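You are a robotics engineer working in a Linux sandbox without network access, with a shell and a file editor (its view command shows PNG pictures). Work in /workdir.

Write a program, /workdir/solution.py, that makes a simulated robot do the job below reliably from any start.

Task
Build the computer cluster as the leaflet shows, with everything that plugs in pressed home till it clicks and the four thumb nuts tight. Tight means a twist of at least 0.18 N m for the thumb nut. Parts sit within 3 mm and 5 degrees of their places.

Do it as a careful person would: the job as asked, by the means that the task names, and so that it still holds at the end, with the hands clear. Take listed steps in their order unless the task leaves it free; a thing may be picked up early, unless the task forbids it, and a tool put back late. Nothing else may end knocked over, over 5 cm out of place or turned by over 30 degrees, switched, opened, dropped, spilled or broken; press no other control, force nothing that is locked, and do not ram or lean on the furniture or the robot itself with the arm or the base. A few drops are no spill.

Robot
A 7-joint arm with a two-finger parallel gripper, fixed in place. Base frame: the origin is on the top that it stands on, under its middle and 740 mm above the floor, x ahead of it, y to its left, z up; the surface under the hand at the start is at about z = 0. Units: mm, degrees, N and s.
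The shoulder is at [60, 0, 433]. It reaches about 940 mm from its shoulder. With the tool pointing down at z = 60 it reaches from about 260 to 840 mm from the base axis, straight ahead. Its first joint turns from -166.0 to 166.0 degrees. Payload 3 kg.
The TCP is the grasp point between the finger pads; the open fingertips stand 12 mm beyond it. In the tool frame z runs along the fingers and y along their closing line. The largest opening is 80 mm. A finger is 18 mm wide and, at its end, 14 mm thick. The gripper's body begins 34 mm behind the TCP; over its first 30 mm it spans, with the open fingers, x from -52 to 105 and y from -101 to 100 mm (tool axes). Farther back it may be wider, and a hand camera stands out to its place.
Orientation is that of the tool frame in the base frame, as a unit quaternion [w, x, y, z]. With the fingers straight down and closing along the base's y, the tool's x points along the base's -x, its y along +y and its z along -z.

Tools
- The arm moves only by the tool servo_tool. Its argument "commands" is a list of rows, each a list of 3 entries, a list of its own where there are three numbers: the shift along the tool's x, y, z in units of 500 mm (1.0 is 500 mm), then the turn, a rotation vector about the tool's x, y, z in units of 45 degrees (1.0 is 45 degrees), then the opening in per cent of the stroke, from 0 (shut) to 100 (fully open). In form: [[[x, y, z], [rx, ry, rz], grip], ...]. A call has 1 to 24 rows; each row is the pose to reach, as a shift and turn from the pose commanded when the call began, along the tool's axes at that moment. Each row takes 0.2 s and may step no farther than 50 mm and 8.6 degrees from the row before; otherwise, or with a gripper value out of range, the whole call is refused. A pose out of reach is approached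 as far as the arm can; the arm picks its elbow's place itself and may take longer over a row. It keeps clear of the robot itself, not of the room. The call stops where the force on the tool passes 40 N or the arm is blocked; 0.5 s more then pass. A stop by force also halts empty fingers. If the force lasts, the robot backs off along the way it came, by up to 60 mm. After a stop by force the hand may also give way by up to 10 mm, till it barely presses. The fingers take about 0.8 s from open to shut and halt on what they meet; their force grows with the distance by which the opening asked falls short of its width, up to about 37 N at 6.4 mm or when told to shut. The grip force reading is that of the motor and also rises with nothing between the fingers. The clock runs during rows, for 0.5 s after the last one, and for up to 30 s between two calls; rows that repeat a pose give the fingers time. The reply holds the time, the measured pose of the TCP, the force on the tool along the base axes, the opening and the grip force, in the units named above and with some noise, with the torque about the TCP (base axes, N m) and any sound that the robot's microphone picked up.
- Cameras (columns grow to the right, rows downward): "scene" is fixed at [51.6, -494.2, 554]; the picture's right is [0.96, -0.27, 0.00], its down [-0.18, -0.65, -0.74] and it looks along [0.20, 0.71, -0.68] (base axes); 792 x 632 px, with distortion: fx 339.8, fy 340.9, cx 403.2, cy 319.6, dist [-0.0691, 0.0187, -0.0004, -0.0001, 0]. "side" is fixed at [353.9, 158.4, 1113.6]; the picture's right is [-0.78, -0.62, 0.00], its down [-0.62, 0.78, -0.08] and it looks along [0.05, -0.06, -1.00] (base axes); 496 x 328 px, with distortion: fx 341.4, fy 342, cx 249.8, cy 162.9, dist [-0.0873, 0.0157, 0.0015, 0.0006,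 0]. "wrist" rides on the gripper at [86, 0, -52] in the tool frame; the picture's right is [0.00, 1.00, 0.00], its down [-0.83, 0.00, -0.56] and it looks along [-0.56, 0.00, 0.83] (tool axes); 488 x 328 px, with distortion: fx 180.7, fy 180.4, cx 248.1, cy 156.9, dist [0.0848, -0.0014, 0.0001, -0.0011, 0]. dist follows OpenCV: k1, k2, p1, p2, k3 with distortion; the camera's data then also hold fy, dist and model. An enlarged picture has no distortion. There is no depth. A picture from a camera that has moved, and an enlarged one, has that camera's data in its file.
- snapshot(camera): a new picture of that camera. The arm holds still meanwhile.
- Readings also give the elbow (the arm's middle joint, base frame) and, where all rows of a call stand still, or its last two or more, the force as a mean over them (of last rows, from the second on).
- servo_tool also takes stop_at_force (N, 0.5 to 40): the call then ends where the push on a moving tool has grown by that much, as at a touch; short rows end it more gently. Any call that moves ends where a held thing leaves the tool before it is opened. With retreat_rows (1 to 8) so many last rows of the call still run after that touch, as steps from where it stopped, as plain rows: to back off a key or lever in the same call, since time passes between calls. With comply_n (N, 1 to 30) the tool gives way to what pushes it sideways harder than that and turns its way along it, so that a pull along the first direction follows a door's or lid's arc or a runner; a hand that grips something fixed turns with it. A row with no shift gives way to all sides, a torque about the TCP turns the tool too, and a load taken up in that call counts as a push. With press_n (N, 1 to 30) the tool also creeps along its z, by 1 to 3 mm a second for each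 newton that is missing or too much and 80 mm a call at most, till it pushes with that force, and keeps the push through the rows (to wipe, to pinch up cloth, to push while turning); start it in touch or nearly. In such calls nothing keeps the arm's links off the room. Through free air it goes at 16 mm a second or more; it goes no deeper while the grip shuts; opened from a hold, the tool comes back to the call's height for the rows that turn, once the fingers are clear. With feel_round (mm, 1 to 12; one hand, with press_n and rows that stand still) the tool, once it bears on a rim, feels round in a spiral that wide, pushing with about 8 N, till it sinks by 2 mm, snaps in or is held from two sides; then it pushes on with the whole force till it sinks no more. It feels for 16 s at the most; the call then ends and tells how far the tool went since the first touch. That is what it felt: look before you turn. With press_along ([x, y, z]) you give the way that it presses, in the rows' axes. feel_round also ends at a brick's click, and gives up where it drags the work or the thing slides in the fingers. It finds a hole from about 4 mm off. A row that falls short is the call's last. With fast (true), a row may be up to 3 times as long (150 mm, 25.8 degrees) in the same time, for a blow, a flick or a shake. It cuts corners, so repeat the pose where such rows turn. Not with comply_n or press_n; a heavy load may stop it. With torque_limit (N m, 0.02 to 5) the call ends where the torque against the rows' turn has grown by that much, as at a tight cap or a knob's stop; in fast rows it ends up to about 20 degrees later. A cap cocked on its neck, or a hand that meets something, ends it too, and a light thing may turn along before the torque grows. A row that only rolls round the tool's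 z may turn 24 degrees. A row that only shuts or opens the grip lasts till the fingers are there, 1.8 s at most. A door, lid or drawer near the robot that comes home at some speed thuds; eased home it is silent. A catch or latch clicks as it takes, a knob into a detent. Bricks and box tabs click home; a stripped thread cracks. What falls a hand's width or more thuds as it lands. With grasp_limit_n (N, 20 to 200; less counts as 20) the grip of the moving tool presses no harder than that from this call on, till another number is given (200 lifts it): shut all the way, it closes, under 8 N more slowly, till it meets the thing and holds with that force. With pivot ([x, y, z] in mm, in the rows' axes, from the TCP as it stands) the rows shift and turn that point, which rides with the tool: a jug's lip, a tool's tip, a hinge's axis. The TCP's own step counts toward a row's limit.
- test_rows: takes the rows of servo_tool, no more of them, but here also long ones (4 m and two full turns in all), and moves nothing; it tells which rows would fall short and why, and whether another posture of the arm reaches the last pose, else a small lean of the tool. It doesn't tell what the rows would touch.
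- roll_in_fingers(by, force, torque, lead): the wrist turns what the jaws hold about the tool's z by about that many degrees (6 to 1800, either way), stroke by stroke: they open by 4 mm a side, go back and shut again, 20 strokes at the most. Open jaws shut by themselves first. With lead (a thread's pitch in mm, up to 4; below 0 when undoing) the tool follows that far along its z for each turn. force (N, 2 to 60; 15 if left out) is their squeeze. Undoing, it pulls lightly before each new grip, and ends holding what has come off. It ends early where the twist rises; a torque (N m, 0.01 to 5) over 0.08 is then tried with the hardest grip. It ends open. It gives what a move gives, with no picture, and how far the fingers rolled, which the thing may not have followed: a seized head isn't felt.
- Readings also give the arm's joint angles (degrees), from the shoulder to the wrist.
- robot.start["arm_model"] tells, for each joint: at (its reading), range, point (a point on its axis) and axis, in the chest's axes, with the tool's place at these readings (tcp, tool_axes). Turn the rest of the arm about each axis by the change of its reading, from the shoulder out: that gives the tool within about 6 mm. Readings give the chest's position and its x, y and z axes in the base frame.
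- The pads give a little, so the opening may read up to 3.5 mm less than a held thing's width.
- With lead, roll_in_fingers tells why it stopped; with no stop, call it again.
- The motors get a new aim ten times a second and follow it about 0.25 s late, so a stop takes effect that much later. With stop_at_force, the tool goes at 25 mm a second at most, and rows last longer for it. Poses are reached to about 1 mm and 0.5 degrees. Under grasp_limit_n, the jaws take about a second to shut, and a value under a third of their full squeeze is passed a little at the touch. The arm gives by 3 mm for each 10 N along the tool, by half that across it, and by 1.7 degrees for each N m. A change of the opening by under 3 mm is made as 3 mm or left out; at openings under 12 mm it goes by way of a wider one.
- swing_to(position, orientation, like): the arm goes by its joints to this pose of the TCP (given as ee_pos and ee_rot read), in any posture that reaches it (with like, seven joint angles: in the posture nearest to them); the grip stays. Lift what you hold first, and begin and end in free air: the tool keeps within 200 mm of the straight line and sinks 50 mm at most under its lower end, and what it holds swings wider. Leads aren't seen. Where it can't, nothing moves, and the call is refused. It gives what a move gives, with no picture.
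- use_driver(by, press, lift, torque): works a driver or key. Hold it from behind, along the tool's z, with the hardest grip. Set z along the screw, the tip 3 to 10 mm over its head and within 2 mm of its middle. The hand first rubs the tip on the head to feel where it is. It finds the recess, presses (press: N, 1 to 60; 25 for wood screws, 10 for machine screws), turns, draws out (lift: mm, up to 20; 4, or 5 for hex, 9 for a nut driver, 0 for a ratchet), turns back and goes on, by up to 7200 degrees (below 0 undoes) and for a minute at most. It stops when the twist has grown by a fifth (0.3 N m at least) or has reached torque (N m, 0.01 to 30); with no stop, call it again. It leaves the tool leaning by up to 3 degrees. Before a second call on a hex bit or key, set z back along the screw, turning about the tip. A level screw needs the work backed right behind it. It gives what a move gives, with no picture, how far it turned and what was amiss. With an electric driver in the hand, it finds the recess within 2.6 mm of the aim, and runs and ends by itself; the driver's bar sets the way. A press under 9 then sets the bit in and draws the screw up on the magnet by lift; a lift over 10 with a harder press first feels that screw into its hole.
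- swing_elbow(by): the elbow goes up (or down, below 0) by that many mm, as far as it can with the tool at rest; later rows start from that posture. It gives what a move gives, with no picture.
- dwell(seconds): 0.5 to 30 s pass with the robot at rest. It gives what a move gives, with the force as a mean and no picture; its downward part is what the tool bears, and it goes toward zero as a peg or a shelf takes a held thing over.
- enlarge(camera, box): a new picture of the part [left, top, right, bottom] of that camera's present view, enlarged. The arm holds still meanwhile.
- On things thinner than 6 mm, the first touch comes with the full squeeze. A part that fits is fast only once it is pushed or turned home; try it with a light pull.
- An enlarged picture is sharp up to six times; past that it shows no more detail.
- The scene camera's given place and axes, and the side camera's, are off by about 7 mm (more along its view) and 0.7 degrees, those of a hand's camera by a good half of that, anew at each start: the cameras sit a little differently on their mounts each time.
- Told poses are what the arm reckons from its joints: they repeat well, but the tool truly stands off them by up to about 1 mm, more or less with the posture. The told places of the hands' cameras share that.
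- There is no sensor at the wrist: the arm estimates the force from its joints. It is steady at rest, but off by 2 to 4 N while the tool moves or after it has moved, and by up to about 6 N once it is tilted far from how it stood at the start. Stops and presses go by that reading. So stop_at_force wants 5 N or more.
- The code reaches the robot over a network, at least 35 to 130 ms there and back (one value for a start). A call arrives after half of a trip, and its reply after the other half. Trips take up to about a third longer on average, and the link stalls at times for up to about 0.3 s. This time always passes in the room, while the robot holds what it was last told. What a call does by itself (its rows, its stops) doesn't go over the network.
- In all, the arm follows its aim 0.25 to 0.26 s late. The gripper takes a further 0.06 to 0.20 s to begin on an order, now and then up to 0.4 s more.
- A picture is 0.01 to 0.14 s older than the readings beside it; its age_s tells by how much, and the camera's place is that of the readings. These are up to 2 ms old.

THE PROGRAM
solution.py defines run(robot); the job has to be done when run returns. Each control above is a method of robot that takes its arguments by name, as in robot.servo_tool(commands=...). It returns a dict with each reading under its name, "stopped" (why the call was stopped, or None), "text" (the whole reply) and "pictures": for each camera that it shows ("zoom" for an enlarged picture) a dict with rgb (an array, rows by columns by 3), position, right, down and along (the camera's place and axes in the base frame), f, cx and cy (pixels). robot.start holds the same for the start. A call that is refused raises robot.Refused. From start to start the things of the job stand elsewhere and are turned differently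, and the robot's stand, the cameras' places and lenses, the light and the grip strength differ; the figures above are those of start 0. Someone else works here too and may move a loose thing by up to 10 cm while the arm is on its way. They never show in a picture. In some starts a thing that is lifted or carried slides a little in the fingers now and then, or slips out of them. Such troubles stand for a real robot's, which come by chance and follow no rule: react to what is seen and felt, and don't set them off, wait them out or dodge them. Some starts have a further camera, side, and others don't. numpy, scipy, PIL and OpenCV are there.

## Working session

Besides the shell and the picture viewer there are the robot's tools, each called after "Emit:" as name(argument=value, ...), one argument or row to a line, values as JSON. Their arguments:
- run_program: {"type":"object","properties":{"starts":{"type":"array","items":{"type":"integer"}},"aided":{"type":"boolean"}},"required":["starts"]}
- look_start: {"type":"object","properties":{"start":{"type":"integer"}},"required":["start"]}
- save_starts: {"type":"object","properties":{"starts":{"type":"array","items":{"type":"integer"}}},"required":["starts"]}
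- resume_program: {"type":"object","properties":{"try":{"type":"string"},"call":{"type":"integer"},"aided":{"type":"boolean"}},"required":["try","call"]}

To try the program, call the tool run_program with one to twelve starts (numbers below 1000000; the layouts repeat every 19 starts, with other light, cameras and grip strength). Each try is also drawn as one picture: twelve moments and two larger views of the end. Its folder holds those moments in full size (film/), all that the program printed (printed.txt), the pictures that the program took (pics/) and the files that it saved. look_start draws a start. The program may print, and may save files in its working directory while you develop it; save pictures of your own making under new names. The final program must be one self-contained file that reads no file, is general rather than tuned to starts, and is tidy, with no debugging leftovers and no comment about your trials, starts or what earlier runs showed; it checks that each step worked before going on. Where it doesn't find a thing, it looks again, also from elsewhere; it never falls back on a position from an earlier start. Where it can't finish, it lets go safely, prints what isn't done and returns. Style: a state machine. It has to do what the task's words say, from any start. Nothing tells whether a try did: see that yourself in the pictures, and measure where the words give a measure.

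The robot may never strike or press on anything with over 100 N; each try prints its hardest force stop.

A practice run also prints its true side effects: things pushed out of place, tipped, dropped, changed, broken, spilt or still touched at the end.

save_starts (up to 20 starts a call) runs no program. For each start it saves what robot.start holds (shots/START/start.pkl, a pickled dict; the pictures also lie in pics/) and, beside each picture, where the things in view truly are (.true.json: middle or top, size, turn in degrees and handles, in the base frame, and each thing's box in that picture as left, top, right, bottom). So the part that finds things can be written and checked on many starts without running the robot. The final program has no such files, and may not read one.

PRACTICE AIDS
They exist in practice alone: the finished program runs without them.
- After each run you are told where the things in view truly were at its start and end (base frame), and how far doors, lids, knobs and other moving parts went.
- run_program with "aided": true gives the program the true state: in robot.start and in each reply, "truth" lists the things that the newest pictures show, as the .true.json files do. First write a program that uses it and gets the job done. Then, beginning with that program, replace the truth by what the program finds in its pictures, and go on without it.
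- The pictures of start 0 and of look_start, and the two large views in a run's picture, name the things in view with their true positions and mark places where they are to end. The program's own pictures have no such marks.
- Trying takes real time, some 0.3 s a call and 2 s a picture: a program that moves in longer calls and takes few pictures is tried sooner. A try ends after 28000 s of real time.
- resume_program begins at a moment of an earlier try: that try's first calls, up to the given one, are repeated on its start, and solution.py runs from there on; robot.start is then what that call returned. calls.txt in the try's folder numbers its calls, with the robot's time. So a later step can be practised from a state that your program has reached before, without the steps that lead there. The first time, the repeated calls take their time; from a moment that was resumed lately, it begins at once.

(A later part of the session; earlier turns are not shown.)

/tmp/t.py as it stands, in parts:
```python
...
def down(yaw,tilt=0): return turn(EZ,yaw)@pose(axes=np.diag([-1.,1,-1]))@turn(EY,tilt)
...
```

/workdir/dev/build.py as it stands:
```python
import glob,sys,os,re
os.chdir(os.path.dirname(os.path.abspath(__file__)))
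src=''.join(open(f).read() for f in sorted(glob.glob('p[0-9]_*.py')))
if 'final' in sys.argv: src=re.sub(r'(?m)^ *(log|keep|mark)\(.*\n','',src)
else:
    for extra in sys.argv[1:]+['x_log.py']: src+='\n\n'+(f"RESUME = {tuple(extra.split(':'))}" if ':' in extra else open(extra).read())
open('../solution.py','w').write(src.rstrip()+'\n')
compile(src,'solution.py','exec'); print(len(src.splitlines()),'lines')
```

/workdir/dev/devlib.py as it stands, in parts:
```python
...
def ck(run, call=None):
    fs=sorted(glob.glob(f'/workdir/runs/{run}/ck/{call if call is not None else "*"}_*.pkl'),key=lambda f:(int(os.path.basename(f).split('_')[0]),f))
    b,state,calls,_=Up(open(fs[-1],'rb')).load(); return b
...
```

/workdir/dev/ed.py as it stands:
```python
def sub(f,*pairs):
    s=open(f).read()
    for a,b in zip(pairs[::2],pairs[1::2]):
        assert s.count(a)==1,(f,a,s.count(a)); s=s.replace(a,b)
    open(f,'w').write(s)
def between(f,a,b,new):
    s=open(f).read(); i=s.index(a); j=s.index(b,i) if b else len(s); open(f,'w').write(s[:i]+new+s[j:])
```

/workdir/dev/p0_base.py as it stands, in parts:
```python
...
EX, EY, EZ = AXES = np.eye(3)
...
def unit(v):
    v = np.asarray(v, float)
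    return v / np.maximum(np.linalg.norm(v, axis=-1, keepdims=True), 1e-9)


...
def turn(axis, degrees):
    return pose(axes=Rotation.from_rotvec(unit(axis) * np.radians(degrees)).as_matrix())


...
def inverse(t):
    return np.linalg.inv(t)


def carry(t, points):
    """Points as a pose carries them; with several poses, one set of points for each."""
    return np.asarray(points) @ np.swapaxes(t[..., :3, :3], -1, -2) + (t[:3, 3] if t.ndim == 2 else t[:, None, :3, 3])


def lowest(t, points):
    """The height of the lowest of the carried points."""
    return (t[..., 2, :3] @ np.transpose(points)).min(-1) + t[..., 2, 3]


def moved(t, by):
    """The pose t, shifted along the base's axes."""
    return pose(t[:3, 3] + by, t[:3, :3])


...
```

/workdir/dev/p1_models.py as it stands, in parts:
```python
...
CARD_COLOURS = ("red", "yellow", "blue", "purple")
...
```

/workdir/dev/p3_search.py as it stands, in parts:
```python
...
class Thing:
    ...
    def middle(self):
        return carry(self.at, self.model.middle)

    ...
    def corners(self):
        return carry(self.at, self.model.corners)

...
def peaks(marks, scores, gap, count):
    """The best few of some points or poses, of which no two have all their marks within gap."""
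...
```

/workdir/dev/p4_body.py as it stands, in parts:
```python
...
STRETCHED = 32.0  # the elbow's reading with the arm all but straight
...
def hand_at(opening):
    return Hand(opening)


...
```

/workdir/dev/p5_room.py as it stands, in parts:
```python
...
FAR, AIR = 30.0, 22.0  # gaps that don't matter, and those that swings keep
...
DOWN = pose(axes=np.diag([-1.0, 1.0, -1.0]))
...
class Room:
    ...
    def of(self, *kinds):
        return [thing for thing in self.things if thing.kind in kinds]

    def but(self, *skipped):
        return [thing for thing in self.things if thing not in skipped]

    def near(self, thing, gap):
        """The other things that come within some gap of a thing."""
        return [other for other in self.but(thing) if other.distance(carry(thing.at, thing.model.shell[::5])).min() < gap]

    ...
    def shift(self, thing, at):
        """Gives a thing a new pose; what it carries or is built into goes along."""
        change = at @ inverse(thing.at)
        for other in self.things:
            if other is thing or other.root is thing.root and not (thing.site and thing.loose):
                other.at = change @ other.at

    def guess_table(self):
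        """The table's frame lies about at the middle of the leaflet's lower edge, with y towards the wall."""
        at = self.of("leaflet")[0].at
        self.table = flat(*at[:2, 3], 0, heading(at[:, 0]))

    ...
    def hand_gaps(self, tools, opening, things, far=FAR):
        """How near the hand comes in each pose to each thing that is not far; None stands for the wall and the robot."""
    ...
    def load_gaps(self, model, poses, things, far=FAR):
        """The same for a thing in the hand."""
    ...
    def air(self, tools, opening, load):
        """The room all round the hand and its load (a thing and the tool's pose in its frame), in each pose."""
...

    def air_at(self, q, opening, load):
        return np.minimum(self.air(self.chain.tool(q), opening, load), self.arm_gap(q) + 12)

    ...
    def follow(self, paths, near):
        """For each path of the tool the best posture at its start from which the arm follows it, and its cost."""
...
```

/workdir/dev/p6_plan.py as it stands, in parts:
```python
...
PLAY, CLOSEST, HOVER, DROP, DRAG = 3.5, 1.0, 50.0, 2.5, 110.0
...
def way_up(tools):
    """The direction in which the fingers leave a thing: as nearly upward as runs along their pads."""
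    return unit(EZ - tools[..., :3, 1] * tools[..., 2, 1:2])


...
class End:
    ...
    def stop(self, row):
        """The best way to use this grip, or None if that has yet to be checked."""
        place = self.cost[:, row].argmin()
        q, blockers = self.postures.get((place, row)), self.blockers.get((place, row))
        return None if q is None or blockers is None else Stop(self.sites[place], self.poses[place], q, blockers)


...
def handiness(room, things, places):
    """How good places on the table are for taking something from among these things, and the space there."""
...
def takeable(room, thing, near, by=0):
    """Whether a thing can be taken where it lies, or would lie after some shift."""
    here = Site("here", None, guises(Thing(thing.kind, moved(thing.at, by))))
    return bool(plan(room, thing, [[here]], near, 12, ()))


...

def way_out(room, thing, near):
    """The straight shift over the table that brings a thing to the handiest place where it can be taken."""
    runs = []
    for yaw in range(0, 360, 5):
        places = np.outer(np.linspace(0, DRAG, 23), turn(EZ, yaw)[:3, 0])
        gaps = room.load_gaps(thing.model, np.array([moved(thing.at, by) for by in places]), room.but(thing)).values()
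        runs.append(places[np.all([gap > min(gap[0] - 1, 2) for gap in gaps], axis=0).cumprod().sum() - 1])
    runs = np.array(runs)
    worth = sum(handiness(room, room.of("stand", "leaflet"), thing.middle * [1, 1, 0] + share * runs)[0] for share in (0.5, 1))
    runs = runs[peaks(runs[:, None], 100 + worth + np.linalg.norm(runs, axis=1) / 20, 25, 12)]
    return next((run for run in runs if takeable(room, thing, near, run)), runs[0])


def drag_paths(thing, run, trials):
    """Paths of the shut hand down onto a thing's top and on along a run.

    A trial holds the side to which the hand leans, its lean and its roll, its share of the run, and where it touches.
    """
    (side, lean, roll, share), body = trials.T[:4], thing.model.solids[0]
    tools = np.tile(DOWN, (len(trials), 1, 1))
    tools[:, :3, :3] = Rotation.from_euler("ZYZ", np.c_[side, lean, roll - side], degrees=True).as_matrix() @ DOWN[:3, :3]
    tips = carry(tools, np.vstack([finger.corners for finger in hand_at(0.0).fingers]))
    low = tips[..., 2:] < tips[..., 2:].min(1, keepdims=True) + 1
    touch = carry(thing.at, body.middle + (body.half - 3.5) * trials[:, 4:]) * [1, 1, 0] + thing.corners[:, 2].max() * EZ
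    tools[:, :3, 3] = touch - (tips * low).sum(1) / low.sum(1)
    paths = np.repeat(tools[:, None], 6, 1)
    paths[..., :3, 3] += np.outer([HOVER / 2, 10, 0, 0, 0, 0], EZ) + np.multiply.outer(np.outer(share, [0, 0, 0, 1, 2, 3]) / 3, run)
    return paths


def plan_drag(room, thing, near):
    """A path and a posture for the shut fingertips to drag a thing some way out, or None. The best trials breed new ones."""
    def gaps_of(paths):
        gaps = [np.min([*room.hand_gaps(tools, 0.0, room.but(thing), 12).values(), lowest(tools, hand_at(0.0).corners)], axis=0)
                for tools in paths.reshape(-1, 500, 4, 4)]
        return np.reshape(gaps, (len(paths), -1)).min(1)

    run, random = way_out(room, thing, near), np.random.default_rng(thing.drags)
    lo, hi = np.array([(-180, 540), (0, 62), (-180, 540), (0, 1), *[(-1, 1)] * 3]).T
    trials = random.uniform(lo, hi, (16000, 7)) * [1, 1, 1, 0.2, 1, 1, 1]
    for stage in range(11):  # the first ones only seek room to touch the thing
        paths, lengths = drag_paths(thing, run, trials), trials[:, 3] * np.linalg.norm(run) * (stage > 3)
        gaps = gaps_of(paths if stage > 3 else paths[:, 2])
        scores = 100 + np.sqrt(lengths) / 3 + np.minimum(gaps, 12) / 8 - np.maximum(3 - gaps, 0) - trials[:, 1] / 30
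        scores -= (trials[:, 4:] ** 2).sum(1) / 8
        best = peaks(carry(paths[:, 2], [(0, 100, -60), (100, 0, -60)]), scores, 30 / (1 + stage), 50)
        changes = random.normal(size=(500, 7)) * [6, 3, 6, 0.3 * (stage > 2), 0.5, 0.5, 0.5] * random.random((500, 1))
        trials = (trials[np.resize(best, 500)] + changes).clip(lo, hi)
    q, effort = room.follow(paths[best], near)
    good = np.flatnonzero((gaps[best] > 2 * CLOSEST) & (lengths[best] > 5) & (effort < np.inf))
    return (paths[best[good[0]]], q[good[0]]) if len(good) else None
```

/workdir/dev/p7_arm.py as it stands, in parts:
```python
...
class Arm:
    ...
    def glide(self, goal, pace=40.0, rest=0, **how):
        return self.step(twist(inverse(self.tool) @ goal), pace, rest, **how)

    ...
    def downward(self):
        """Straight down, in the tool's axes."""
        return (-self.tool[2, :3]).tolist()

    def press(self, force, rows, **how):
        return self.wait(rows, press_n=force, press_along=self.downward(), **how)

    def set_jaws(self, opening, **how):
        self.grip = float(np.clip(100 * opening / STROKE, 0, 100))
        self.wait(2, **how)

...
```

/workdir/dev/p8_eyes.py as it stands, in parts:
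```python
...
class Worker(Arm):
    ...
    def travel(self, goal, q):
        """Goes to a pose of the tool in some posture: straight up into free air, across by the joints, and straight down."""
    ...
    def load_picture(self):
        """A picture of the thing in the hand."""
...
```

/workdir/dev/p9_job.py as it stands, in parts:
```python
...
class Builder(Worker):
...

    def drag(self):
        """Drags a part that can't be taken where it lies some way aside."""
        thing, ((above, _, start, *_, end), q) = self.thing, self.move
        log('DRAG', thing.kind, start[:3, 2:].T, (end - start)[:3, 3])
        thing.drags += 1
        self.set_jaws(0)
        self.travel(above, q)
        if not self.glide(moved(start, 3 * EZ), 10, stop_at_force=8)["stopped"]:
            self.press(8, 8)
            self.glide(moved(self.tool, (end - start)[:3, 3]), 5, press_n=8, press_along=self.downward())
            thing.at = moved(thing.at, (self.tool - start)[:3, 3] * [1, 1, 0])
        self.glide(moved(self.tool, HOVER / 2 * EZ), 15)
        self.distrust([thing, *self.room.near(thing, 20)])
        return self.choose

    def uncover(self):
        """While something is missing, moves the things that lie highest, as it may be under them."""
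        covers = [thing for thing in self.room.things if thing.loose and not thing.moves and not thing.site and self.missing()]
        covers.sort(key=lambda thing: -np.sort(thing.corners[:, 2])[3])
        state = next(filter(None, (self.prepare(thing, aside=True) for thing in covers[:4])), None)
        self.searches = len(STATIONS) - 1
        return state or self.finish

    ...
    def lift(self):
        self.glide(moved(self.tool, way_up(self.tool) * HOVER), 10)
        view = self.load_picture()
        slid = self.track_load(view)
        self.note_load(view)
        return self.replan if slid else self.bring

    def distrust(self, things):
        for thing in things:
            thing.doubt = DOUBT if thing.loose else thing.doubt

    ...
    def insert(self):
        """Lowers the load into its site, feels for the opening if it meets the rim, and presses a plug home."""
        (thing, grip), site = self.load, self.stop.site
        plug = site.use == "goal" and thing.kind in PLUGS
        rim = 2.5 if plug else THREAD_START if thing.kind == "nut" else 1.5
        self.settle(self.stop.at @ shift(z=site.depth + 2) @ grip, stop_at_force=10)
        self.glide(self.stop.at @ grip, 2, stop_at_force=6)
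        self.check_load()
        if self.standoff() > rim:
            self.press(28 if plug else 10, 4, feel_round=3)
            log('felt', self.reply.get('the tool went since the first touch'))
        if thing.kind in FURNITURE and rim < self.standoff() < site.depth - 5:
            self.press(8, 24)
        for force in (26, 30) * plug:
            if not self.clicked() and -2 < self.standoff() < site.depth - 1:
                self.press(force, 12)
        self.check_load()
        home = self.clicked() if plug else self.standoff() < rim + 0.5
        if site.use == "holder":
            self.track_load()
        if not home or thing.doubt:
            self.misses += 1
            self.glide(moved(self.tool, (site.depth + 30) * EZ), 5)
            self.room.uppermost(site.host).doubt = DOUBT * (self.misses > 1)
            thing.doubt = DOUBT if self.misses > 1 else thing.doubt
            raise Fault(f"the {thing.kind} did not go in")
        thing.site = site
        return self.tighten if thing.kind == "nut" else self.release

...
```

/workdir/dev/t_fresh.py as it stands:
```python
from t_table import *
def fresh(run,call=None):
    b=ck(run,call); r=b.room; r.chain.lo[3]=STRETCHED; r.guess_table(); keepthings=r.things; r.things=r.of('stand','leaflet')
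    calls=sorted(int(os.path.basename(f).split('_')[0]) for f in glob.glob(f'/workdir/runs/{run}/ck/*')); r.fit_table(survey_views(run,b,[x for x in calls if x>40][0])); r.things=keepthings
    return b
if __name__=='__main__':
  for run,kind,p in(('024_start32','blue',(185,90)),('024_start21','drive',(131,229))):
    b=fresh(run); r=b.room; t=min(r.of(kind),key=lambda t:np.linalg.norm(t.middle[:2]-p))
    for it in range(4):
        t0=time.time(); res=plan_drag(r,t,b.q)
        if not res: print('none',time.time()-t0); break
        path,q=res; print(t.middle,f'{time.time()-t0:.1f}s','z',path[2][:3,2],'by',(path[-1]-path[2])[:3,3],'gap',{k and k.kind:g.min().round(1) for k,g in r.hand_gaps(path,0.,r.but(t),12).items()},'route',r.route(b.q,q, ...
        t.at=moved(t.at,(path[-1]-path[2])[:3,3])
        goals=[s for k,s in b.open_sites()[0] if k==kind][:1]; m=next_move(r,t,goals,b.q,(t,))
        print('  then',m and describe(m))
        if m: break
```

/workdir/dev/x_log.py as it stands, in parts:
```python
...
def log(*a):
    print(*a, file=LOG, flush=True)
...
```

```bash
cd /workdir/runs; python3 - <<'P'
import glob,re
for f in sorted(glob.glob('02[134]*/log.txt')):
    L=list(open(f)); st=''
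    for i,l in enumerate(L):
        if l.startswith('== '): 
            if 'recover' not in l: st=l.split()[1]
        if 'not in the fingers' in l:
            print(f[:3]+f[9:-8],l.split()[2],st,re.sub(r".*row (\d+).*",r"row\1",L[i-1].strip())[:30],end='; ')
P
```

```text
0211 purple pick row5; 02112 drive bring ! 692 swing_to {} {'stopped': ; 02112 drive bring ! 908 swing_to {} {'stopped': ; 02112 drive bring ! 991 swing_to {} {'stopped': ; 02114 nut pick row5; 0214 board bring ! 186 swing_to {} {'stopped': ; 0214 board bring ! 237 swing_to {} {'stopped': ; 0214 board insert row4; 0214 nut pick row5; 0219 drive pick row5; 0231 drive bring ! 903 swing_to {} {'stopped': ; 0231 fuse bring ! 1380 swing_to {} {'stopped':; 02314 drive bring ! 776 swing_to {} {'stopped': ; 02314 fuse bring ! 1206 swing_to {} {'stopped':; 02419 deck bring ! 1385 swing_to {} {'stopped':; 02423 board lift row5; 02423 red bring ! 302 swing_to {} {'stopped': ; 02423 blue lift row6; 02423 yellow lift row6; 02424 power lift row6; 02424 spacer lift == lift call 1399 t 1706 wall ; 02424 spacer lift row5; 02424 nut bring ! 2016 swing_to {} {'stopped':; 02435 power bring row1; 02436 red lift row6; 02436 yellow lift row6; 02436 drive bring ! 1090 swing_to {} {'stopped':; 02436 power lift row4; 
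```

```bash
cd /workdir/dev; cat > /tmp/e1.py <<'P'
from ed import *
sub('p5_room.py', '''    def air_at(self, q, opening, load):''', '''    def way_aloft(self, tool, up, opening, load):
        """The shifts by way of which a load is lifted; from under the stand it goes out sideways where there is most air."""
        def poses(rise, aside):
            shifts = np.vstack([np.linspace(rise, rise + aside, 6), rise + aside + np.outer(np.arange(15, 120, 15), EZ)])
            return np.array([moved(tool, by) for by in shifts])

        gaps = self.load_gaps(load[0].model, poses(up, 0 * EZ) @ inverse(load[1]), self.of("stand"))
        if all(gap.min() > 12 for thing, gap in gaps.items() if thing):
            return [up]
        ways = [(share * up, far * turn(EZ, yaw)[:3, 0]) for share in (0.9, 0.5) for far in (25, 50, 75) for yaw in range(0, 360, 30)]
        rise, aside = max(ways, key=lambda way: min(self.air(poses(*way), opening, load).min(), 18) - np.linalg.norm(way[1]) / 30)
        return [rise, rise + aside, up + aside]

    def air_at(self, q, opening, load):''')
sub('p9_job.py', '''        self.glide(moved(self.tool, way_up(self.tool) * HOVER), 10)
        view = self.load_picture()''', '''        start = self.tool
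        for by in self.room.way_aloft(start, way_up(start) * HOVER, self.opening, self.load):
            self.glide(moved(start, by), 10)
        view = self.load_picture()''',
'''            self.glide(moved(self.tool, (site.depth + 30) * EZ), 5)
''', '''            self.glide(self.stop.at @ shift(z=site.depth + 30) @ grip, 5)
''')
between('p9_job.py', '    def drag(self):', '    def uncover(self):', '''    def drag(self):
        """Drags or pushes a part that can't be taken where it lies some way aside."""
        thing, ((above, _, start, *_, end), q, on_top) = self.thing, self.move
        log('DRAG', thing.kind, on_top, start[:3, 2:].T, (end - start)[:3, 3])
        thing.drags += 1
        self.set_jaws(0)
        self.travel(above, q)
        if not self.glide(moved(start, 3 * on_top * EZ), 10, stop_at_force=8)["stopped"]:
            if on_top:
                self.press(8, 8)
            how = dict(press_n=8, press_along=self.downward()) if on_top else dict(stop_at_force=15)
            self.glide(moved(self.tool, (end - start)[:3, 3]), 5, **how)
            thing.at = moved(thing.at, (self.tool - start)[:3, 3] * [1, 1, 0])
        self.glide(moved(self.tool, HOVER / 2 * EZ), 15)
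        self.distrust([thing, *self.room.near(thing, 20)])
        return self.inspect

''')
between('p6_plan.py', 'def drag_paths(', None, '''def drag_paths(thing, run, trials):
    """Paths of the shut hand down onto a thing's top, or down behind it, and on along a run.

    A trial holds the side to which the hand leans, its lean and its roll, its share of the run, where it comes down,
    and last a number that is above 0 for the top.
    """
    (side, lean, roll, share), body = trials.T[:4], thing.model.solids[0]
    tools = np.tile(DOWN, (len(trials), 1, 1))
    tools[:, :3, :3] = Rotation.from_euler("ZYZ", np.c_[side, lean, roll - side], degrees=True).as_matrix() @ DOWN[:3, :3]
    tips = carry(tools, np.vstack([finger.corners for finger in hand_at(0.0).fingers]))
    low = tips[..., 2:] < tips[..., 2:].min(1, keepdims=True) + 1
    top = carry(thing.at, body.middle + (body.half - 3.5) * trials[:, 4:7]) * [1, 1, 0] + thing.corners[:, 2].max() * EZ
    back = ((thing.middle - thing.corners) @ unit(run)).max() + 10 + 14 * trials[:, 4]
    behind = thing.middle * [1, 1, 0] - np.outer(back, unit(run)) + 3.2 * EZ
    tools[:, :3, 3] = np.where(trials[:, 7:] > 0, top, behind) - (tips * low).sum(1) / low.sum(1)
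    paths = np.repeat(tools[:, None], 6, 1)
    paths[..., :3, 3] += np.outer([HOVER / 2, 10, 0, 0, 0, 0], EZ) + np.multiply.outer(np.outer(share, [0, 0, 0, 1, 2, 3]) / 3, run)
    return paths


def plan_drag(room, thing, near):
    """A path for the shut fingertips to get a thing some way out, a posture, and whether they bear on its top; or None.

    The best trials breed new ones. Pushing is surer than dragging; each earlier attempt makes the other more likely.
    """
    def gaps_of(tools, things):
        gaps = [np.min([*room.hand_gaps(some, 0.0, things, 12).values(), lowest(some, hand_at(0.0).corners)], axis=0)
                for some in tools.reshape(-1, 500, 4, 4)]
        return np.reshape(gaps, (len(tools), -1)).min(1)

    run, random = way_out(room, thing, near), np.random.default_rng(thing.drags)
    lo, hi = np.array([(-180, 540), (0, 62), (-180, 540), (0, 1), *[(-1, 1)] * 4]).T
    trials = random.uniform(lo, hi, (16000, 8)) * [1, 1, 1, 0.2, 1, 1, 1, 1]
    for stage in range(11):  # the first ones only seek room to touch the thing
        paths, lengths, on_top = drag_paths(thing, run, trials), trials[:, 3] * np.linalg.norm(run) * (stage > 3), trials[:, 7] > 0
        gaps = gaps_of(paths if stage > 3 else paths[:, 2], room.but(thing))
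        gaps = np.minimum(gaps, np.where(on_top, 3.2, gaps_of(paths[:, 2], [thing])))
        scores = 100 + np.sqrt(lengths) / 3 - np.maximum(3 - gaps, 0) - trials[:, 1] / 30 - (trials[:, 4:7] ** 2).sum(1) / 8
        scores -= 2.0 * (on_top != (thing.drags % 3 == 2))
        best = peaks(carry(paths[:, 2], [(0, 100, -60), (100, 0, -60)]), scores, 30 / (1 + stage), 50)
        changes = random.normal(size=(500, 8)) * [6, 3, 6, 0.3 * (stage > 2), 0.5, 0.5, 0.5, 0] * random.random((500, 1))
        trials = (trials[np.resize(best, 500)] + changes).clip(lo, hi)
    q, effort = room.follow(paths[best], near)
    good = np.flatnonzero((gaps[best] > 2 * CLOSEST) & (lengths[best] > 5) & (effort < np.inf))
    return (paths[best[good[0]]], q[good[0]], on_top[best[good[0]]]) if len(good) else None

''')
P
PYTHONPATH=. python3 /tmp/e1.py; cat t_drag.py; cat p4_body.py | sed -n 1,60p
```

```text
from t_fresh import *
for run,kind,p in(('024_start32','blue',(185,90)),('024_start21','drive',(131,229))):
    calls=sorted(int(os.path.basename(f).split('_')[0]) for f in glob.glob(f'/workdir/runs/{run}/ck/*')); c=[x for x in calls if x>40][0]
    b=ck(run,c); r=b.room; r.guess_table(); r.chain.lo[3]=STRETCHED; L=ck(run).room; r.of('base')[0].at=L.of('base')[0].at
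    pick=lambda r:min(r.of(kind),key=lambda t:np.linalg.norm(t.middle[:2]-p)); t=pick(r); t.at=pick(L).at; t.drags=0
    for o in r.things: o.doubt=0
    for it in range(7):
        t0=time.time(); res=plan_drag(r,t,b.q)
        if not res: print('none',time.time()-t0); break
        path,q=res; print(t.middle,f'{time.time()-t0:.1f}s','z',path[2][:3,2],'by',(path[-1]-path[2])[:3,3],'gap',{k and k.kind:float(g.min().round(1)) for k,g in r.hand_gaps(path,0.,r.but(t),12).items()},'route',r.route(b.q,q,0.,None) is not None)
        t.drags+=1; t.at=moved(t.at,(path[-1]-path[2])[:3,3])
        m=next_move(r,t,[],b.q,(t,))
        print('  then',cornered(r,t,b.q),m and describe(m))
        if m: break
# ----------------------------------------------------------------------------- the robot's body

class Hull:
    """A convex piece of the hand."""

    def __init__(self, corners):
        self.corners = np.array(corners, float)
        planes = np.unique(ConvexHull(self.corners).equations.round(4), axis=0)
        self.normals, self.offsets = planes[:, :3].T, planes[:, 3]

    def distance(self, points):
        return (self.normals.T @ points.reshape(-1, 3).T + self.offsets[:, None]).max(0).reshape(points.shape[:-1])

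    def hides(self, points, eye, margin):
        start = points @ self.normals + self.offsets - margin
        fall = start - (eye @ self.normals + self.offsets - margin)
        cross = start / np.where(np.abs(fall) < 1e-6, 1e-6, fall)
        return np.where(fall > 0, cross, 0).max(-1).clip(0) < np.where(fall > 0, 1, cross).min(-1).clip(None, 1)


def prism(outline, half_width):
    """A piece of the hand from its outline in the tool's x and z."""
    return Hull([(x, y, z) for x, z in outline for y in (-half_width, half_width)])


FINGERTIP, PALM, STROKE = 12.0, -34.0, 80.0
STRETCHED = 32.0  # the elbow's reading with the arm all but straight
HOME = np.array([0, -20, 0, 135, 0, 65, 0.0])
HAND_BODY = [prism([(-18, -33), (18, -33), (-25, -44), (25, -44), (-33, -104), (33, -104)], 103),
             prism([(-54, -44), (-20, -44), (-54, -104), (-20, -104)], 19),
             prism([(72, -59), (94, -46), (113, -70), (92, -85)], 17),
             prism([(20, -68), (20, -90), (90, -62), (90, -85)], 17)]


class Hand:
    """The hand in the tool's frame, at one opening."""

    def __init__(self, opening):
        outline = [(9, 0, FINGERTIP), (9, 13.5, FINGERTIP), (9, 13.5, -5.5), (10.5, 0, PALM), (10.5, 25, -23), (10.5, 25, PALM)]
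        self.fingers = [Hull([(end * x, side * (opening / 2 + y), z) for x, y, z in outline for end in (-1, 1)])
                        for side in (-1, 1)]
        self.pieces = self.fingers + HAND_BODY
        self.corners = np.vstack([piece.corners for piece in self.pieces])

    def distance(self, points):
        return np.min([piece.distance(points) for piece in self.pieces], axis=0)

    def hides(self, points, eye, margin=0.8):
        return np.any([piece.hides(points, eye, margin) for piece in self.fingers + HAND_BODY[:1]], axis=0)


@lru_cache(maxsize=None)
def hand_at(opening):
    return Hand(opening)


class Chain:
    """The arm's kinematics. Its methods take many postures at once."""

    # link, joint whose point it is measured from with the arm stretched, offset, radius
```

```bash
cd /workdir/dev; cat > /tmp/e1.py <<'P'
from ed import *
sub('p6_plan.py', '''        gaps = [np.min([*room.hand_gaps(some, 0.0, things, 12).values(), lowest(some, hand_at(0.0).corners)], axis=0)
                for some in tools.reshape(-1, 500, 4, 4)]
''', '''        gaps = [np.min([*room.hand_gaps(some, 0.0, things, 12).values()], axis=0) for some in tools.reshape(-1, 500, 4, 4)]
''', '''        gaps = gaps_of(paths if stage > 3 else paths[:, 2], room.but(thing))
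        gaps = np.minimum(gaps, np.where(on_top, 3.2, gaps_of(paths[:, 2], [thing])))
        scores = 100 + np.sqrt(lengths) / 3 - np.maximum(3 - gaps, 0) - trials[:, 1] / 30 - (trials[:, 4:7] ** 2).sum(1) / 8
        scores -= 2.0 * (on_top != (thing.drags % 3 == 2))
''', '''        air, own = gaps_of(paths if stage > 3 else paths[:, 2], room.but(thing)), gaps_of(paths[:, 2], [thing]) + FAR * on_top
        gaps = np.min([air, own, lowest(paths[:, 2], hand_at(0.0).corners)], axis=0)
        scores = 100 + np.sqrt(lengths) / 3 + np.minimum(air, 12) / 8 - np.maximum(3 - gaps, 0) - trials[:, 1] / 30
        scores -= (trials[:, 4:7] ** 2).sum(1) / 8 + 2 * (on_top != (thing.drags % 3 == 2))
''', '''    The best trials breed new ones. Pushing is surer than dragging; each earlier attempt makes the other more likely.''',
'''    The best trials breed new ones. Pushing is surer than dragging, and is preferred but for every third attempt.''')
P
PYTHONPATH=. python3 /tmp/e1.py; sed -i 's/path,q=res; print(t.middle,/path,q,top=res; print(top,t.middle,/' t_drag.py; timeout 550 python3 t_drag.py
cat > t_aloft.py <<'P'
from devlib import *
for run,c in (('026_start19',229),('026_start34',303),('026_start35',313),('026_start33',157),('024_start36',1732),('024_start24',1844),('026_start21',325),('024_start24',661)):
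    b=ck(run,c); b.room.__dict__.setdefault('table',None); t0=time.time()
    w=b.room.way_aloft(b.tool,way_up(b.tool)*HOVER,b.opening,b.load)
    print(run,np.array(w).round().tolist(),b.room.air(np.array([moved(b.tool,x) for x in w]),b.opening,b.load),round(time.time()-t0,1))
P
timeout 300 python3 t_aloft.py
```

```text
True [184.53  89.45   7.91] 28.0s z [-0.39  0.17 -0.9 ] by [ 0.   46.87  0.  ] gap {None: 6.3, 'stand': 4.0, 'base': 4.1} route True
  then True None
True [184.53 136.32   7.91] 28.2s z [-0.4   0.26 -0.88] by [-3.7  3.7  0. ] gap {None: 28.7, 'stand': 3.1, 'base': 3.9} route True
  then True None
True [180.84 140.02   7.91] 26.0s z [-0.49  0.23 -0.84] by [-4.45  4.45  0.  ] gap {None: 27.8, 'stand': 2.6, 'base': 2.4} route True
  then True None
none 27.892143726348877
True [130.83 228.29   5.17] 19.6s z [-0.05 -0.56 -0.83] by [-54.95  95.18   0.  ] gap {None: 30.0, 'stand': 13.1, 'board': 13.2, 'base': 12.4, 'drive': 11.9} route True
  then False 2.1 w30 tcp[12  0 15] -> table 0° [ 69. 310.   5.] 0° [ 285. -425.    5.]
026_start19 [[-0.0, -0.0, 45.0], [-0.0, -75.0, 45.0], [-0.0, -75.0, 50.0]] [10.02 24.3  20.3 ] 2.3
026_start34 [[-0.0, -0.0, 25.0], [25.0, -43.0, 25.0], [25.0, -43.0, 50.0]] [10.23 13.05 16.74] 2.7
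026_start35 [[-0.0, -0.0, 45.0], [50.0, -0.0, 45.0], [50.0, -0.0, 50.0]] [18.76 28.8  30.  ] 1.3
026_start33 [[-0.0, -0.0, 45.0], [-0.0, 50.0, 45.0], [-0.0, 50.0, 50.0]] [15.84 30.   30.  ] 1.6
024_start36 [[0.0, -0.0, 45.0], [50.0, -0.0, 45.0], [50.0, -0.0, 50.0]] [13.14 27.88 24.57] 1.0
024_start24 [[0.0, 0.0, 45.0], [-12.0, -22.0, 45.0], [-12.0, -22.0, 50.0]] [19.35 30.   29.22] 0.8
026_start21 [[0.0, 0.0, 45.0], [25.0, 0.0, 45.0], [25.0, 0.0, 50.0]] [14.64 20.19 20.17] 1.2
024_start24 [[-0.0, -0.0, 45.0], [25.0, -0.0, 45.0], [25.0, -0.0, 50.0]] [19.87 26.25 28.91] 0.3
```

```bash
cd /workdir/dev; cat > t_push.py <<'P'
from t_fresh import *
for run,kind,p in(('024_start21','drive',(131,229)),('024_start32','blue',(185,90))):
    calls=sorted(int(os.path.basename(f).split('_')[0]) for f in glob.glob(f'/workdir/runs/{run}/ck/*')); c=[x for x in calls if x>40][0]
    b=ck(run,c); r=b.room; r.guess_table(); r.chain.lo[3]=STRETCHED; L=ck(run).room; r.of('base')[0].at=L.of('base')[0].at
    pick=lambda r:min(r.of(kind),key=lambda t:np.linalg.norm(t.middle[:2]-p)); t=pick(r); t.at=pick(L).at; t.drags=0
    for o in r.things: o.doubt=0
    rnd=np.random.default_rng(0); lo,hi=np.array([(-180,540),(0,68),(-180,540),(0,1),*[(-1,1)]*4]).T
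    for yaw in range(0,360,30):
        run_=110*turn(EZ,yaw)[:3,0]; tr=rnd.uniform(lo,hi,(4000,8)); tr[:,7]=-1
        for st in range(5):
            P=drag_paths(t,run_,tr)[:,2]
            g=np.concatenate([np.min([*r.hand_gaps(s,0.,r.things,12).values(),lowest(s,hand_at(0.).corners)+5],axis=0) for s in P.reshape(-1,500,4,4)])
            best=np.argsort(-g)[:50]; top=tr[best[0]]; gb=g[best[0]]
            tr=(tr[np.resize(best,500)]+rnd.normal(size=(500,8))*[6,3,6,0,.5,0,0,0]*rnd.random((500,1))).clip(lo,hi)
        print(kind,yaw,round(float(gb),1),top[:3].round()%360,end='; ')
    print()
P
timeout 550 python3 t_push.py
```

```text
drive 0 8.2 [77. 45. 83.]; drive 30 7.7 [83. 51. 91.]; drive 60 3.7 [99. 55. 82.]; drive 90 2.9 [15. 52.  6.]; drive 120 3.3 [359.  37.  19.]; drive 150 3.1 [120.  55. 104.]; drive 180 8.2 [112.  50. 104.]; drive 210 8.2 [116.  39. 109.]; drive 240 8.2 [123.  34. 115.]; drive 270 8.2 [346.  10. 276.]; drive 300 8.2 [ 70.  22. 268.]; drive 330 8.2 [ 97.  48. 105.]; 
blue 0 -2.4 [36. 53. 12.]; blue 30 -2.8 [33. 55. 10.]; blue 60 -2.5 [ 28.  35. 195.]; blue 90 2.2 [ 43.  31. 198.]; blue 120 4.1 [358.  32. 329.]; blue 150 -1.3 [  2.  32. 161.]; blue 180 -1.9 [303.  23. 208.]; blue 210 -1.5 [298.  45. 332.]; blue 240 2.5 [285.  18. 194.]; blue 270 -1.4 [325.  28. 189.]; blue 300 -1.4 [339.  30.   0.]; blue 330 -1.2 [24. 46.  0.]; 
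```

```bash
cd /workdir/dev; cat > /tmp/e1.py <<'P'
from ed import *
between('p6_plan.py', 'def way_out(', None, '''def ways_out(room, thing, near):
    """Straight shifts over the table that bring a thing to handy places, first those where it can be taken."""
    runs = []
    for yaw in range(0, 360, 5):
        places = np.outer(np.linspace(0, DRAG, 23), turn(EZ, yaw)[:3, 0])
        gaps = room.load_gaps(thing.model, np.array([moved(thing.at, by) for by in places]), room.but(thing)).values()
        runs.append(places[np.all([gap > min(gap[0] - 1, 2) for gap in gaps], axis=0).cumprod().sum() - 1])
    runs = np.array(runs)
    worth = sum(handiness(room, room.of("stand", "leaflet"), thing.middle * [1, 1, 0] + share * runs)[0] for share in (0.5, 1))
    runs = runs[peaks(runs[:, None], 100 + worth + np.linalg.norm(runs, axis=1) / 20, 25, 12)]
    return sorted((run for run in runs if run.any()), key=lambda run: not takeable(room, thing, near, run))


def drag_paths(thing, run, on_top, trials):
    """Paths of the shut hand down onto a thing's top, or down behind it, and on along a run.

    A trial holds the side to which the hand leans, its lean and its roll, its share of the run, and where it comes down.
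    """
    (side, lean, roll, share), body = trials.T[:4], thing.model.solids[0]
    tools = np.tile(DOWN, (len(trials), 1, 1))
    tools[:, :3, :3] = Rotation.from_euler("ZYZ", np.c_[side, lean, roll - side], degrees=True).as_matrix() @ DOWN[:3, :3]
    tips = carry(tools, np.vstack([finger.corners for finger in hand_at(0.0).fingers]))
    low = tips[..., 2:] < tips[..., 2:].min(1, keepdims=True) + 1
    if on_top:
        touch = carry(thing.at, body.middle + (body.half - 3.5) * trials[:, 4:]) * [1, 1, 0] + thing.corners[:, 2].max() * EZ
    else:
        back = ((thing.middle - thing.corners) @ unit(run)).max() + 10 + 14 * trials[:, 4]
        touch = thing.middle * [1, 1, 0] - np.outer(back, unit(run)) + 3.2 * EZ
    tools[:, :3, 3] = touch - (tips * low).sum(1) / low.sum(1)
    paths = np.repeat(tools[:, None], 6, 1)
    paths[..., :3, 3] += np.outer([HOVER / 2, 10, 0, 0, 0, 0], EZ) + np.multiply.outer(np.outer(share, [0, 0, 0, 1, 2, 3]) / 3, run)
    return paths


Drag = namedtuple("Drag", "path q on_top length")


def drag_along(room, thing, near, run, on_top):
    """The best way for the shut fingertips to get a thing along some of a run, or None. The best trials breed new ones."""
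    def gaps_of(tools, things):
        gaps = [np.min([*room.hand_gaps(some, 0.0, things, 12).values()], axis=0) for some in tools.reshape(-1, 500, 4, 4)]
        return np.reshape(gaps, (len(tools), -1)).min(1)

    random = np.random.default_rng(thing.drags)
    lo, hi = np.array([(-180, 540), (0, 62), (-180, 540), (0, 1), *[(-1, 1)] * 3]).T
    trials = random.uniform(lo, hi, (16000 if on_top else 6000, 7)) * [1, 1, 1, 0.2, 1, 1, 1]
    for stage in range(11):  # the first ones only seek room to touch the thing
        paths, lengths = drag_paths(thing, run, on_top, trials), trials[:, 3] * np.linalg.norm(run) * (stage > 3)
        air = gaps_of(paths if stage > 3 else paths[:, 2], room.but(thing))
        gaps = np.min([air, lowest(paths[:, 2], hand_at(0.0).corners), gaps_of(paths[:, 2], [] if on_top else [thing])], axis=0)
        scores = 100 + np.sqrt(lengths) / 3 + np.minimum(air, 12) / 8 - np.maximum(3 - gaps, 0) - trials[:, 1] / 30
        best = peaks(carry(paths[:, 2], [(0, 100, -60), (100, 0, -60)]), scores - (trials[:, 4:] ** 2).sum(1) / 8, 30 / (1 + stage), 50)
        changes = random.normal(size=(500, 7)) * [6, 3, 6, 0.3 * (stage > 2), 0.5, 0.5, 0.5] * random.random((500, 1))
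        trials = (trials[np.resize(best, 500)] + changes).clip(lo, hi)
    drags = [Drag(paths[k], q, on_top, lengths[k]) for k, q, effort in zip(best, *room.follow(paths[best], near))
             if gaps[k] > 2 * CLOSEST and lengths[k] > 5 and effort < np.inf]
    return drags[0] if drags else None


def plan_drag(room, thing, near):
    """A way to get a thing out with shut fingertips, or None. A long push is best; a smooth top may not follow a drag."""
    runs, drags = ways_out(room, thing, near), []
    for run, on_top in [(run, False) for run in runs[:4]] + [(run, True) for run in runs[:1]]:
        if all(drag.length < DRAG / 2 for drag in drags):
            drags += filter(None, [drag_along(room, thing, near, run, on_top)])
    return max(drags, key=lambda drag: drag.length / (1 + drag.on_top), default=None)

''')
sub('p9_job.py', "((above, _, start, *_, end), q, on_top) =", "((above, _, start, *_, end), q, on_top, _) =")
P
PYTHONPATH=. python3 /tmp/e1.py; sed -i 's/path,q,top=res;/path,q,top,_=res;/' t_drag.py; timeout 570 python3 t_drag.py
```

```text
False [184.53  89.45   7.91] 86.6s z [-0.52  0.04 -0.85] by [-18.96  40.67   0.  ] gap {None: 20.0, 'stand': 5.0, 'base': 2.9} route True
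  then True None
False [165.57 130.12   7.91] 81.0s z [-0.46  0.13 -0.88] by [-8.42 14.58  0.  ] gap {None: 15.9, 'stand': 3.8, 'base': 3.5} route True
  then True None
none 66.69184827804565
True [130.83 228.29   5.17] 67.2s z [-0.   -0.53 -0.85] by [-55.    95.26   0.  ] gap {None: 30.0, 'stand': 12.1, 'board': 11.9, 'base': 13.9, 'drive': 13.3} route True
  then False 2.1 w30 tcp[12  0 15] -> table 0° [ 69. 310.   5.] 0° [ 285. -425.    5.]
```

```bash
cd /workdir/dev; cat > t_push2.py <<'P'
from t_fresh import *
run,kind,p=(('024_start21','drive',(131,229)),('024_start32','blue',(185,90)))[int(sys.argv[1])]
calls=sorted(int(os.path.basename(f).split('_')[0]) for f in glob.glob(f'/workdir/runs/{run}/ck/*')); c=[x for x in calls if x>40][0]
b=ck(run,c); r=b.room; r.guess_table(); r.chain.lo[3]=STRETCHED; L=ck(run).room; r.of('base')[0].at=L.of('base')[0].at
pick=lambda r:min(r.of(kind),key=lambda t:np.linalg.norm(t.middle[:2]-p)); t=pick(r); t.at=pick(L).at; t.drags=0
for o in r.things: o.doubt=0
for x in ways_out(r,t,b.q):
    t0=time.time(); d=drag_along(r,t,b.q,x,False); print(kind,x[:2].round(),takeable(r,t,b.q,x),d and (round(d.length),d.path[2][:3,2]),round(time.time()-t0),flush=True)
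P
nproc; (timeout 400 python3 t_push2.py 0 > /tmp/a0.txt &  timeout 400 python3 t_push2.py 1 > /tmp/a1.txt; wait); cat /tmp/a0.txt /tmp/a1.txt
```

```text
2
drive [-55.  95.] True None 12
drive [-78.  78.] True (6, array([-0.58,  0.05, -0.81])) 15
drive [69. 58.] True (28, array([-0.07, -0.77, -0.63])) 12
drive [-95.  55.] True None 15
drive [40. 69.] True None 14
drive [13. 74.] True None 14
drive [-26.  70.] True None 11
drive [-106.   28.] True None 14
drive [-110.    0.] False (110, array([ 0.25, -0.72, -0.65])) 13
drive [-106.  -28.] False (110, array([ 0.17, -0.71, -0.68])) 13
drive [59. 27.] False (36, array([-0.11, -0.72, -0.69])) 10
drive [ 55. -95.] False (36, array([-0.01, -0.58, -0.82])) 16
blue [ 0. 90.] True None 15
blue [-46. 100.] False (45, array([-0.52,  0.04, -0.85])) 18
blue [-71.  84.] False None 18
blue [-90.  63.] False None 18
blue [-103.   38.] False None 18
blue [  -0. -110.] False None 15
blue [-110.   10.] False None 16
blue [ -28. -106.] False None 16
blue [-108.  -19.] False None 17
blue [-55. -95.] False None 15
blue [-100.  -46.] False None 15
blue [-78. -78.] False None 14
```

```bash
cd /workdir/dev; cat > /tmp/e1.py <<'P'
from ed import *
sub('p6_plan.py', '''    """Straight shifts over the table that bring a thing to handy places, first those where it can be taken."""''',
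'''    """Straight shifts over the table that bring a thing to where it can be taken, else the one to the handiest place."""''',
'''    return sorted((run for run in runs if run.any()), key=lambda run: not takeable(room, thing, near, run))''',
'''    return [run for run in runs if run.any() and takeable(room, thing, near, run)] or [run for run in runs[:1] if run.any()]''')
between('p6_plan.py', 'def plan_drag(', None, '''def plan_drag(room, thing, near):
    """A way to get a thing out with shut fingertips, or None. Pushing is best, as a smooth top may not follow a drag."""
    runs, drags = ways_out(room, thing, near), []
    for run, on_top in [(run, False) for run in runs] + [(run, True) for run in runs[:1]]:
        drag = drag_along(room, thing, near, run, on_top)
        if drag and takeable(room, thing, near, (drag.length - 5) * unit(run)):
            return drag
        drags += [drag] if drag else []
    return max(drags, key=lambda drag: drag.length / (1 + drag.on_top), default=None)

''')
P
PYTHONPATH=. python3 /tmp/e1.py; sed -i "s/^for run,kind,p in(\(.*\)):/for run,kind,p in [(\1)[int(sys.argv[1])]]:/" t_drag.py; (timeout 570 python3 t_drag.py 0 > /tmp/a0.txt &  timeout 570 python3 t_drag.py 1 > /tmp/a1.txt; wait); cat /tmp/a0.txt /tmp/a1.txt
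```

```text
True [184.53  89.45   7.91] 47.9s z [-0.41  0.23 -0.88] by [ 0.   39.18  0.  ] gap {None: 12.9, 'stand': 6.6, 'base': 7.1} route True
  then True None
False [184.53 128.63   7.91] 62.0s z [-0.48  0.12 -0.87] by [ 0.   14.97  0.  ] gap {None: 7.5, 'stand': 3.2, 'base': 3.0} route True
  then True None
True [184.53 143.6    7.91] 80.5s z [-0.52 -0.64 -0.57] by [-84.25  70.7    0.  ] gap {None: 30.0, 'stand': 5.6, 'board': 29.3, 'base': 5.4, 'card tray': 30.0, 'drive': 4.4} route True
  then False 5.4 w36 tcp[18 24 18] -> table 25° [117. 210.   4.] 25° [ 32. 575.   4.]
True [130.83 228.29   5.17] 137.6s z [-0.   -0.53 -0.85] by [-55.    95.26   0.  ] gap {None: 30.0, 'stand': 12.1, 'board': 11.9, 'base': 13.9, 'drive': 13.3} route True
  then False 2.1 w30 tcp[12  0 15] -> table 0° [ 69. 310.   5.] 0° [ 285. -425.    5.]
```

```bash
cd /workdir/dev; cat > /tmp/e1.py <<'P'
from ed import *
between('p6_plan.py', 'def plan_drag(', None, '''def plan_drag(room, thing, near):
    """A way to get a thing out with shut fingertips, or None. Pushing is best, as only a card's top gives them a good hold."""
    runs, drags = ways_out(room, thing, near), []
    for run, on_top in [(run, False) for run in runs] + [(run, True) for run in runs[:1]]:
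        drag = drag_along(room, thing, near, run, on_top)
        if drag and not on_top and takeable(room, thing, near, (drag.length - 5) * unit(run)):
            return drag
        drags += [drag] if drag else []
    hold = 0.7 if thing.kind in CARD_COLOURS else 0.1
    return max(drags, key=lambda drag: drag.length * hold ** drag.on_top, default=None)

''')
P
PYTHONPATH=. python3 /tmp/e1.py;  (timeout 570 python3 t_drag.py 0 > /tmp/a0.txt &  timeout 570 python3 t_drag.py 1 > /tmp/a1.txt; wait); cat /tmp/a0.txt /tmp/a1.txt
```

```text
True [184.53  89.45   7.91] 44.8s z [-0.41  0.23 -0.88] by [ 0.   39.18  0.  ] gap {None: 12.9, 'stand': 6.6, 'base': 7.1} route True
  then True None
False [184.53 128.63   7.91] 61.9s z [-0.48  0.12 -0.87] by [ 0.   14.97  0.  ] gap {None: 7.5, 'stand': 3.2, 'base': 3.0} route True
  then True None
True [184.53 143.6    7.91] 76.1s z [-0.52 -0.64 -0.57] by [-84.25  70.7    0.  ] gap {None: 30.0, 'stand': 5.6, 'board': 29.3, 'base': 5.4, 'card tray': 30.0, 'drive': 4.4} route True
  then False 5.4 w36 tcp[18 24 18] -> table 25° [117. 210.   4.] 25° [ 32. 575.   4.]
False [130.83 228.29   5.17] 137.6s z [-0.07 -0.77 -0.63] by [21.24 17.82  0.  ] gap {None: 30.0, 'stand': 3.4, 'board': 22.7, 'base': 6.3, 'drive': 6.4} route True
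  then True None
False [152.07 246.11   5.17] 39.0s z [ 0.27 -0.61 -0.74] by [-84.91  49.02   0.  ] gap {None: 30.0, 'stand': 3.7, 'board': 11.7, 'base': 2.4, 'drive': 2.4} route True
  then False 2.3 w30 tcp[12  0 15] -> table 0° [ 60. 282.   5.] 0° [ 285. -425.    5.]
```

```bash
cd /workdir/dev; python3 build.py && python3 -m pyflakes ../solution.py 2>&1 | head; grep -c "" ../solution.py; grep -n "OFFS" ../solution.py | head -2; mkdir -p bak027; cp p?_*.py bak027/
```

```text
2521 lines
python3.13: No module named pyflakes
2521
```

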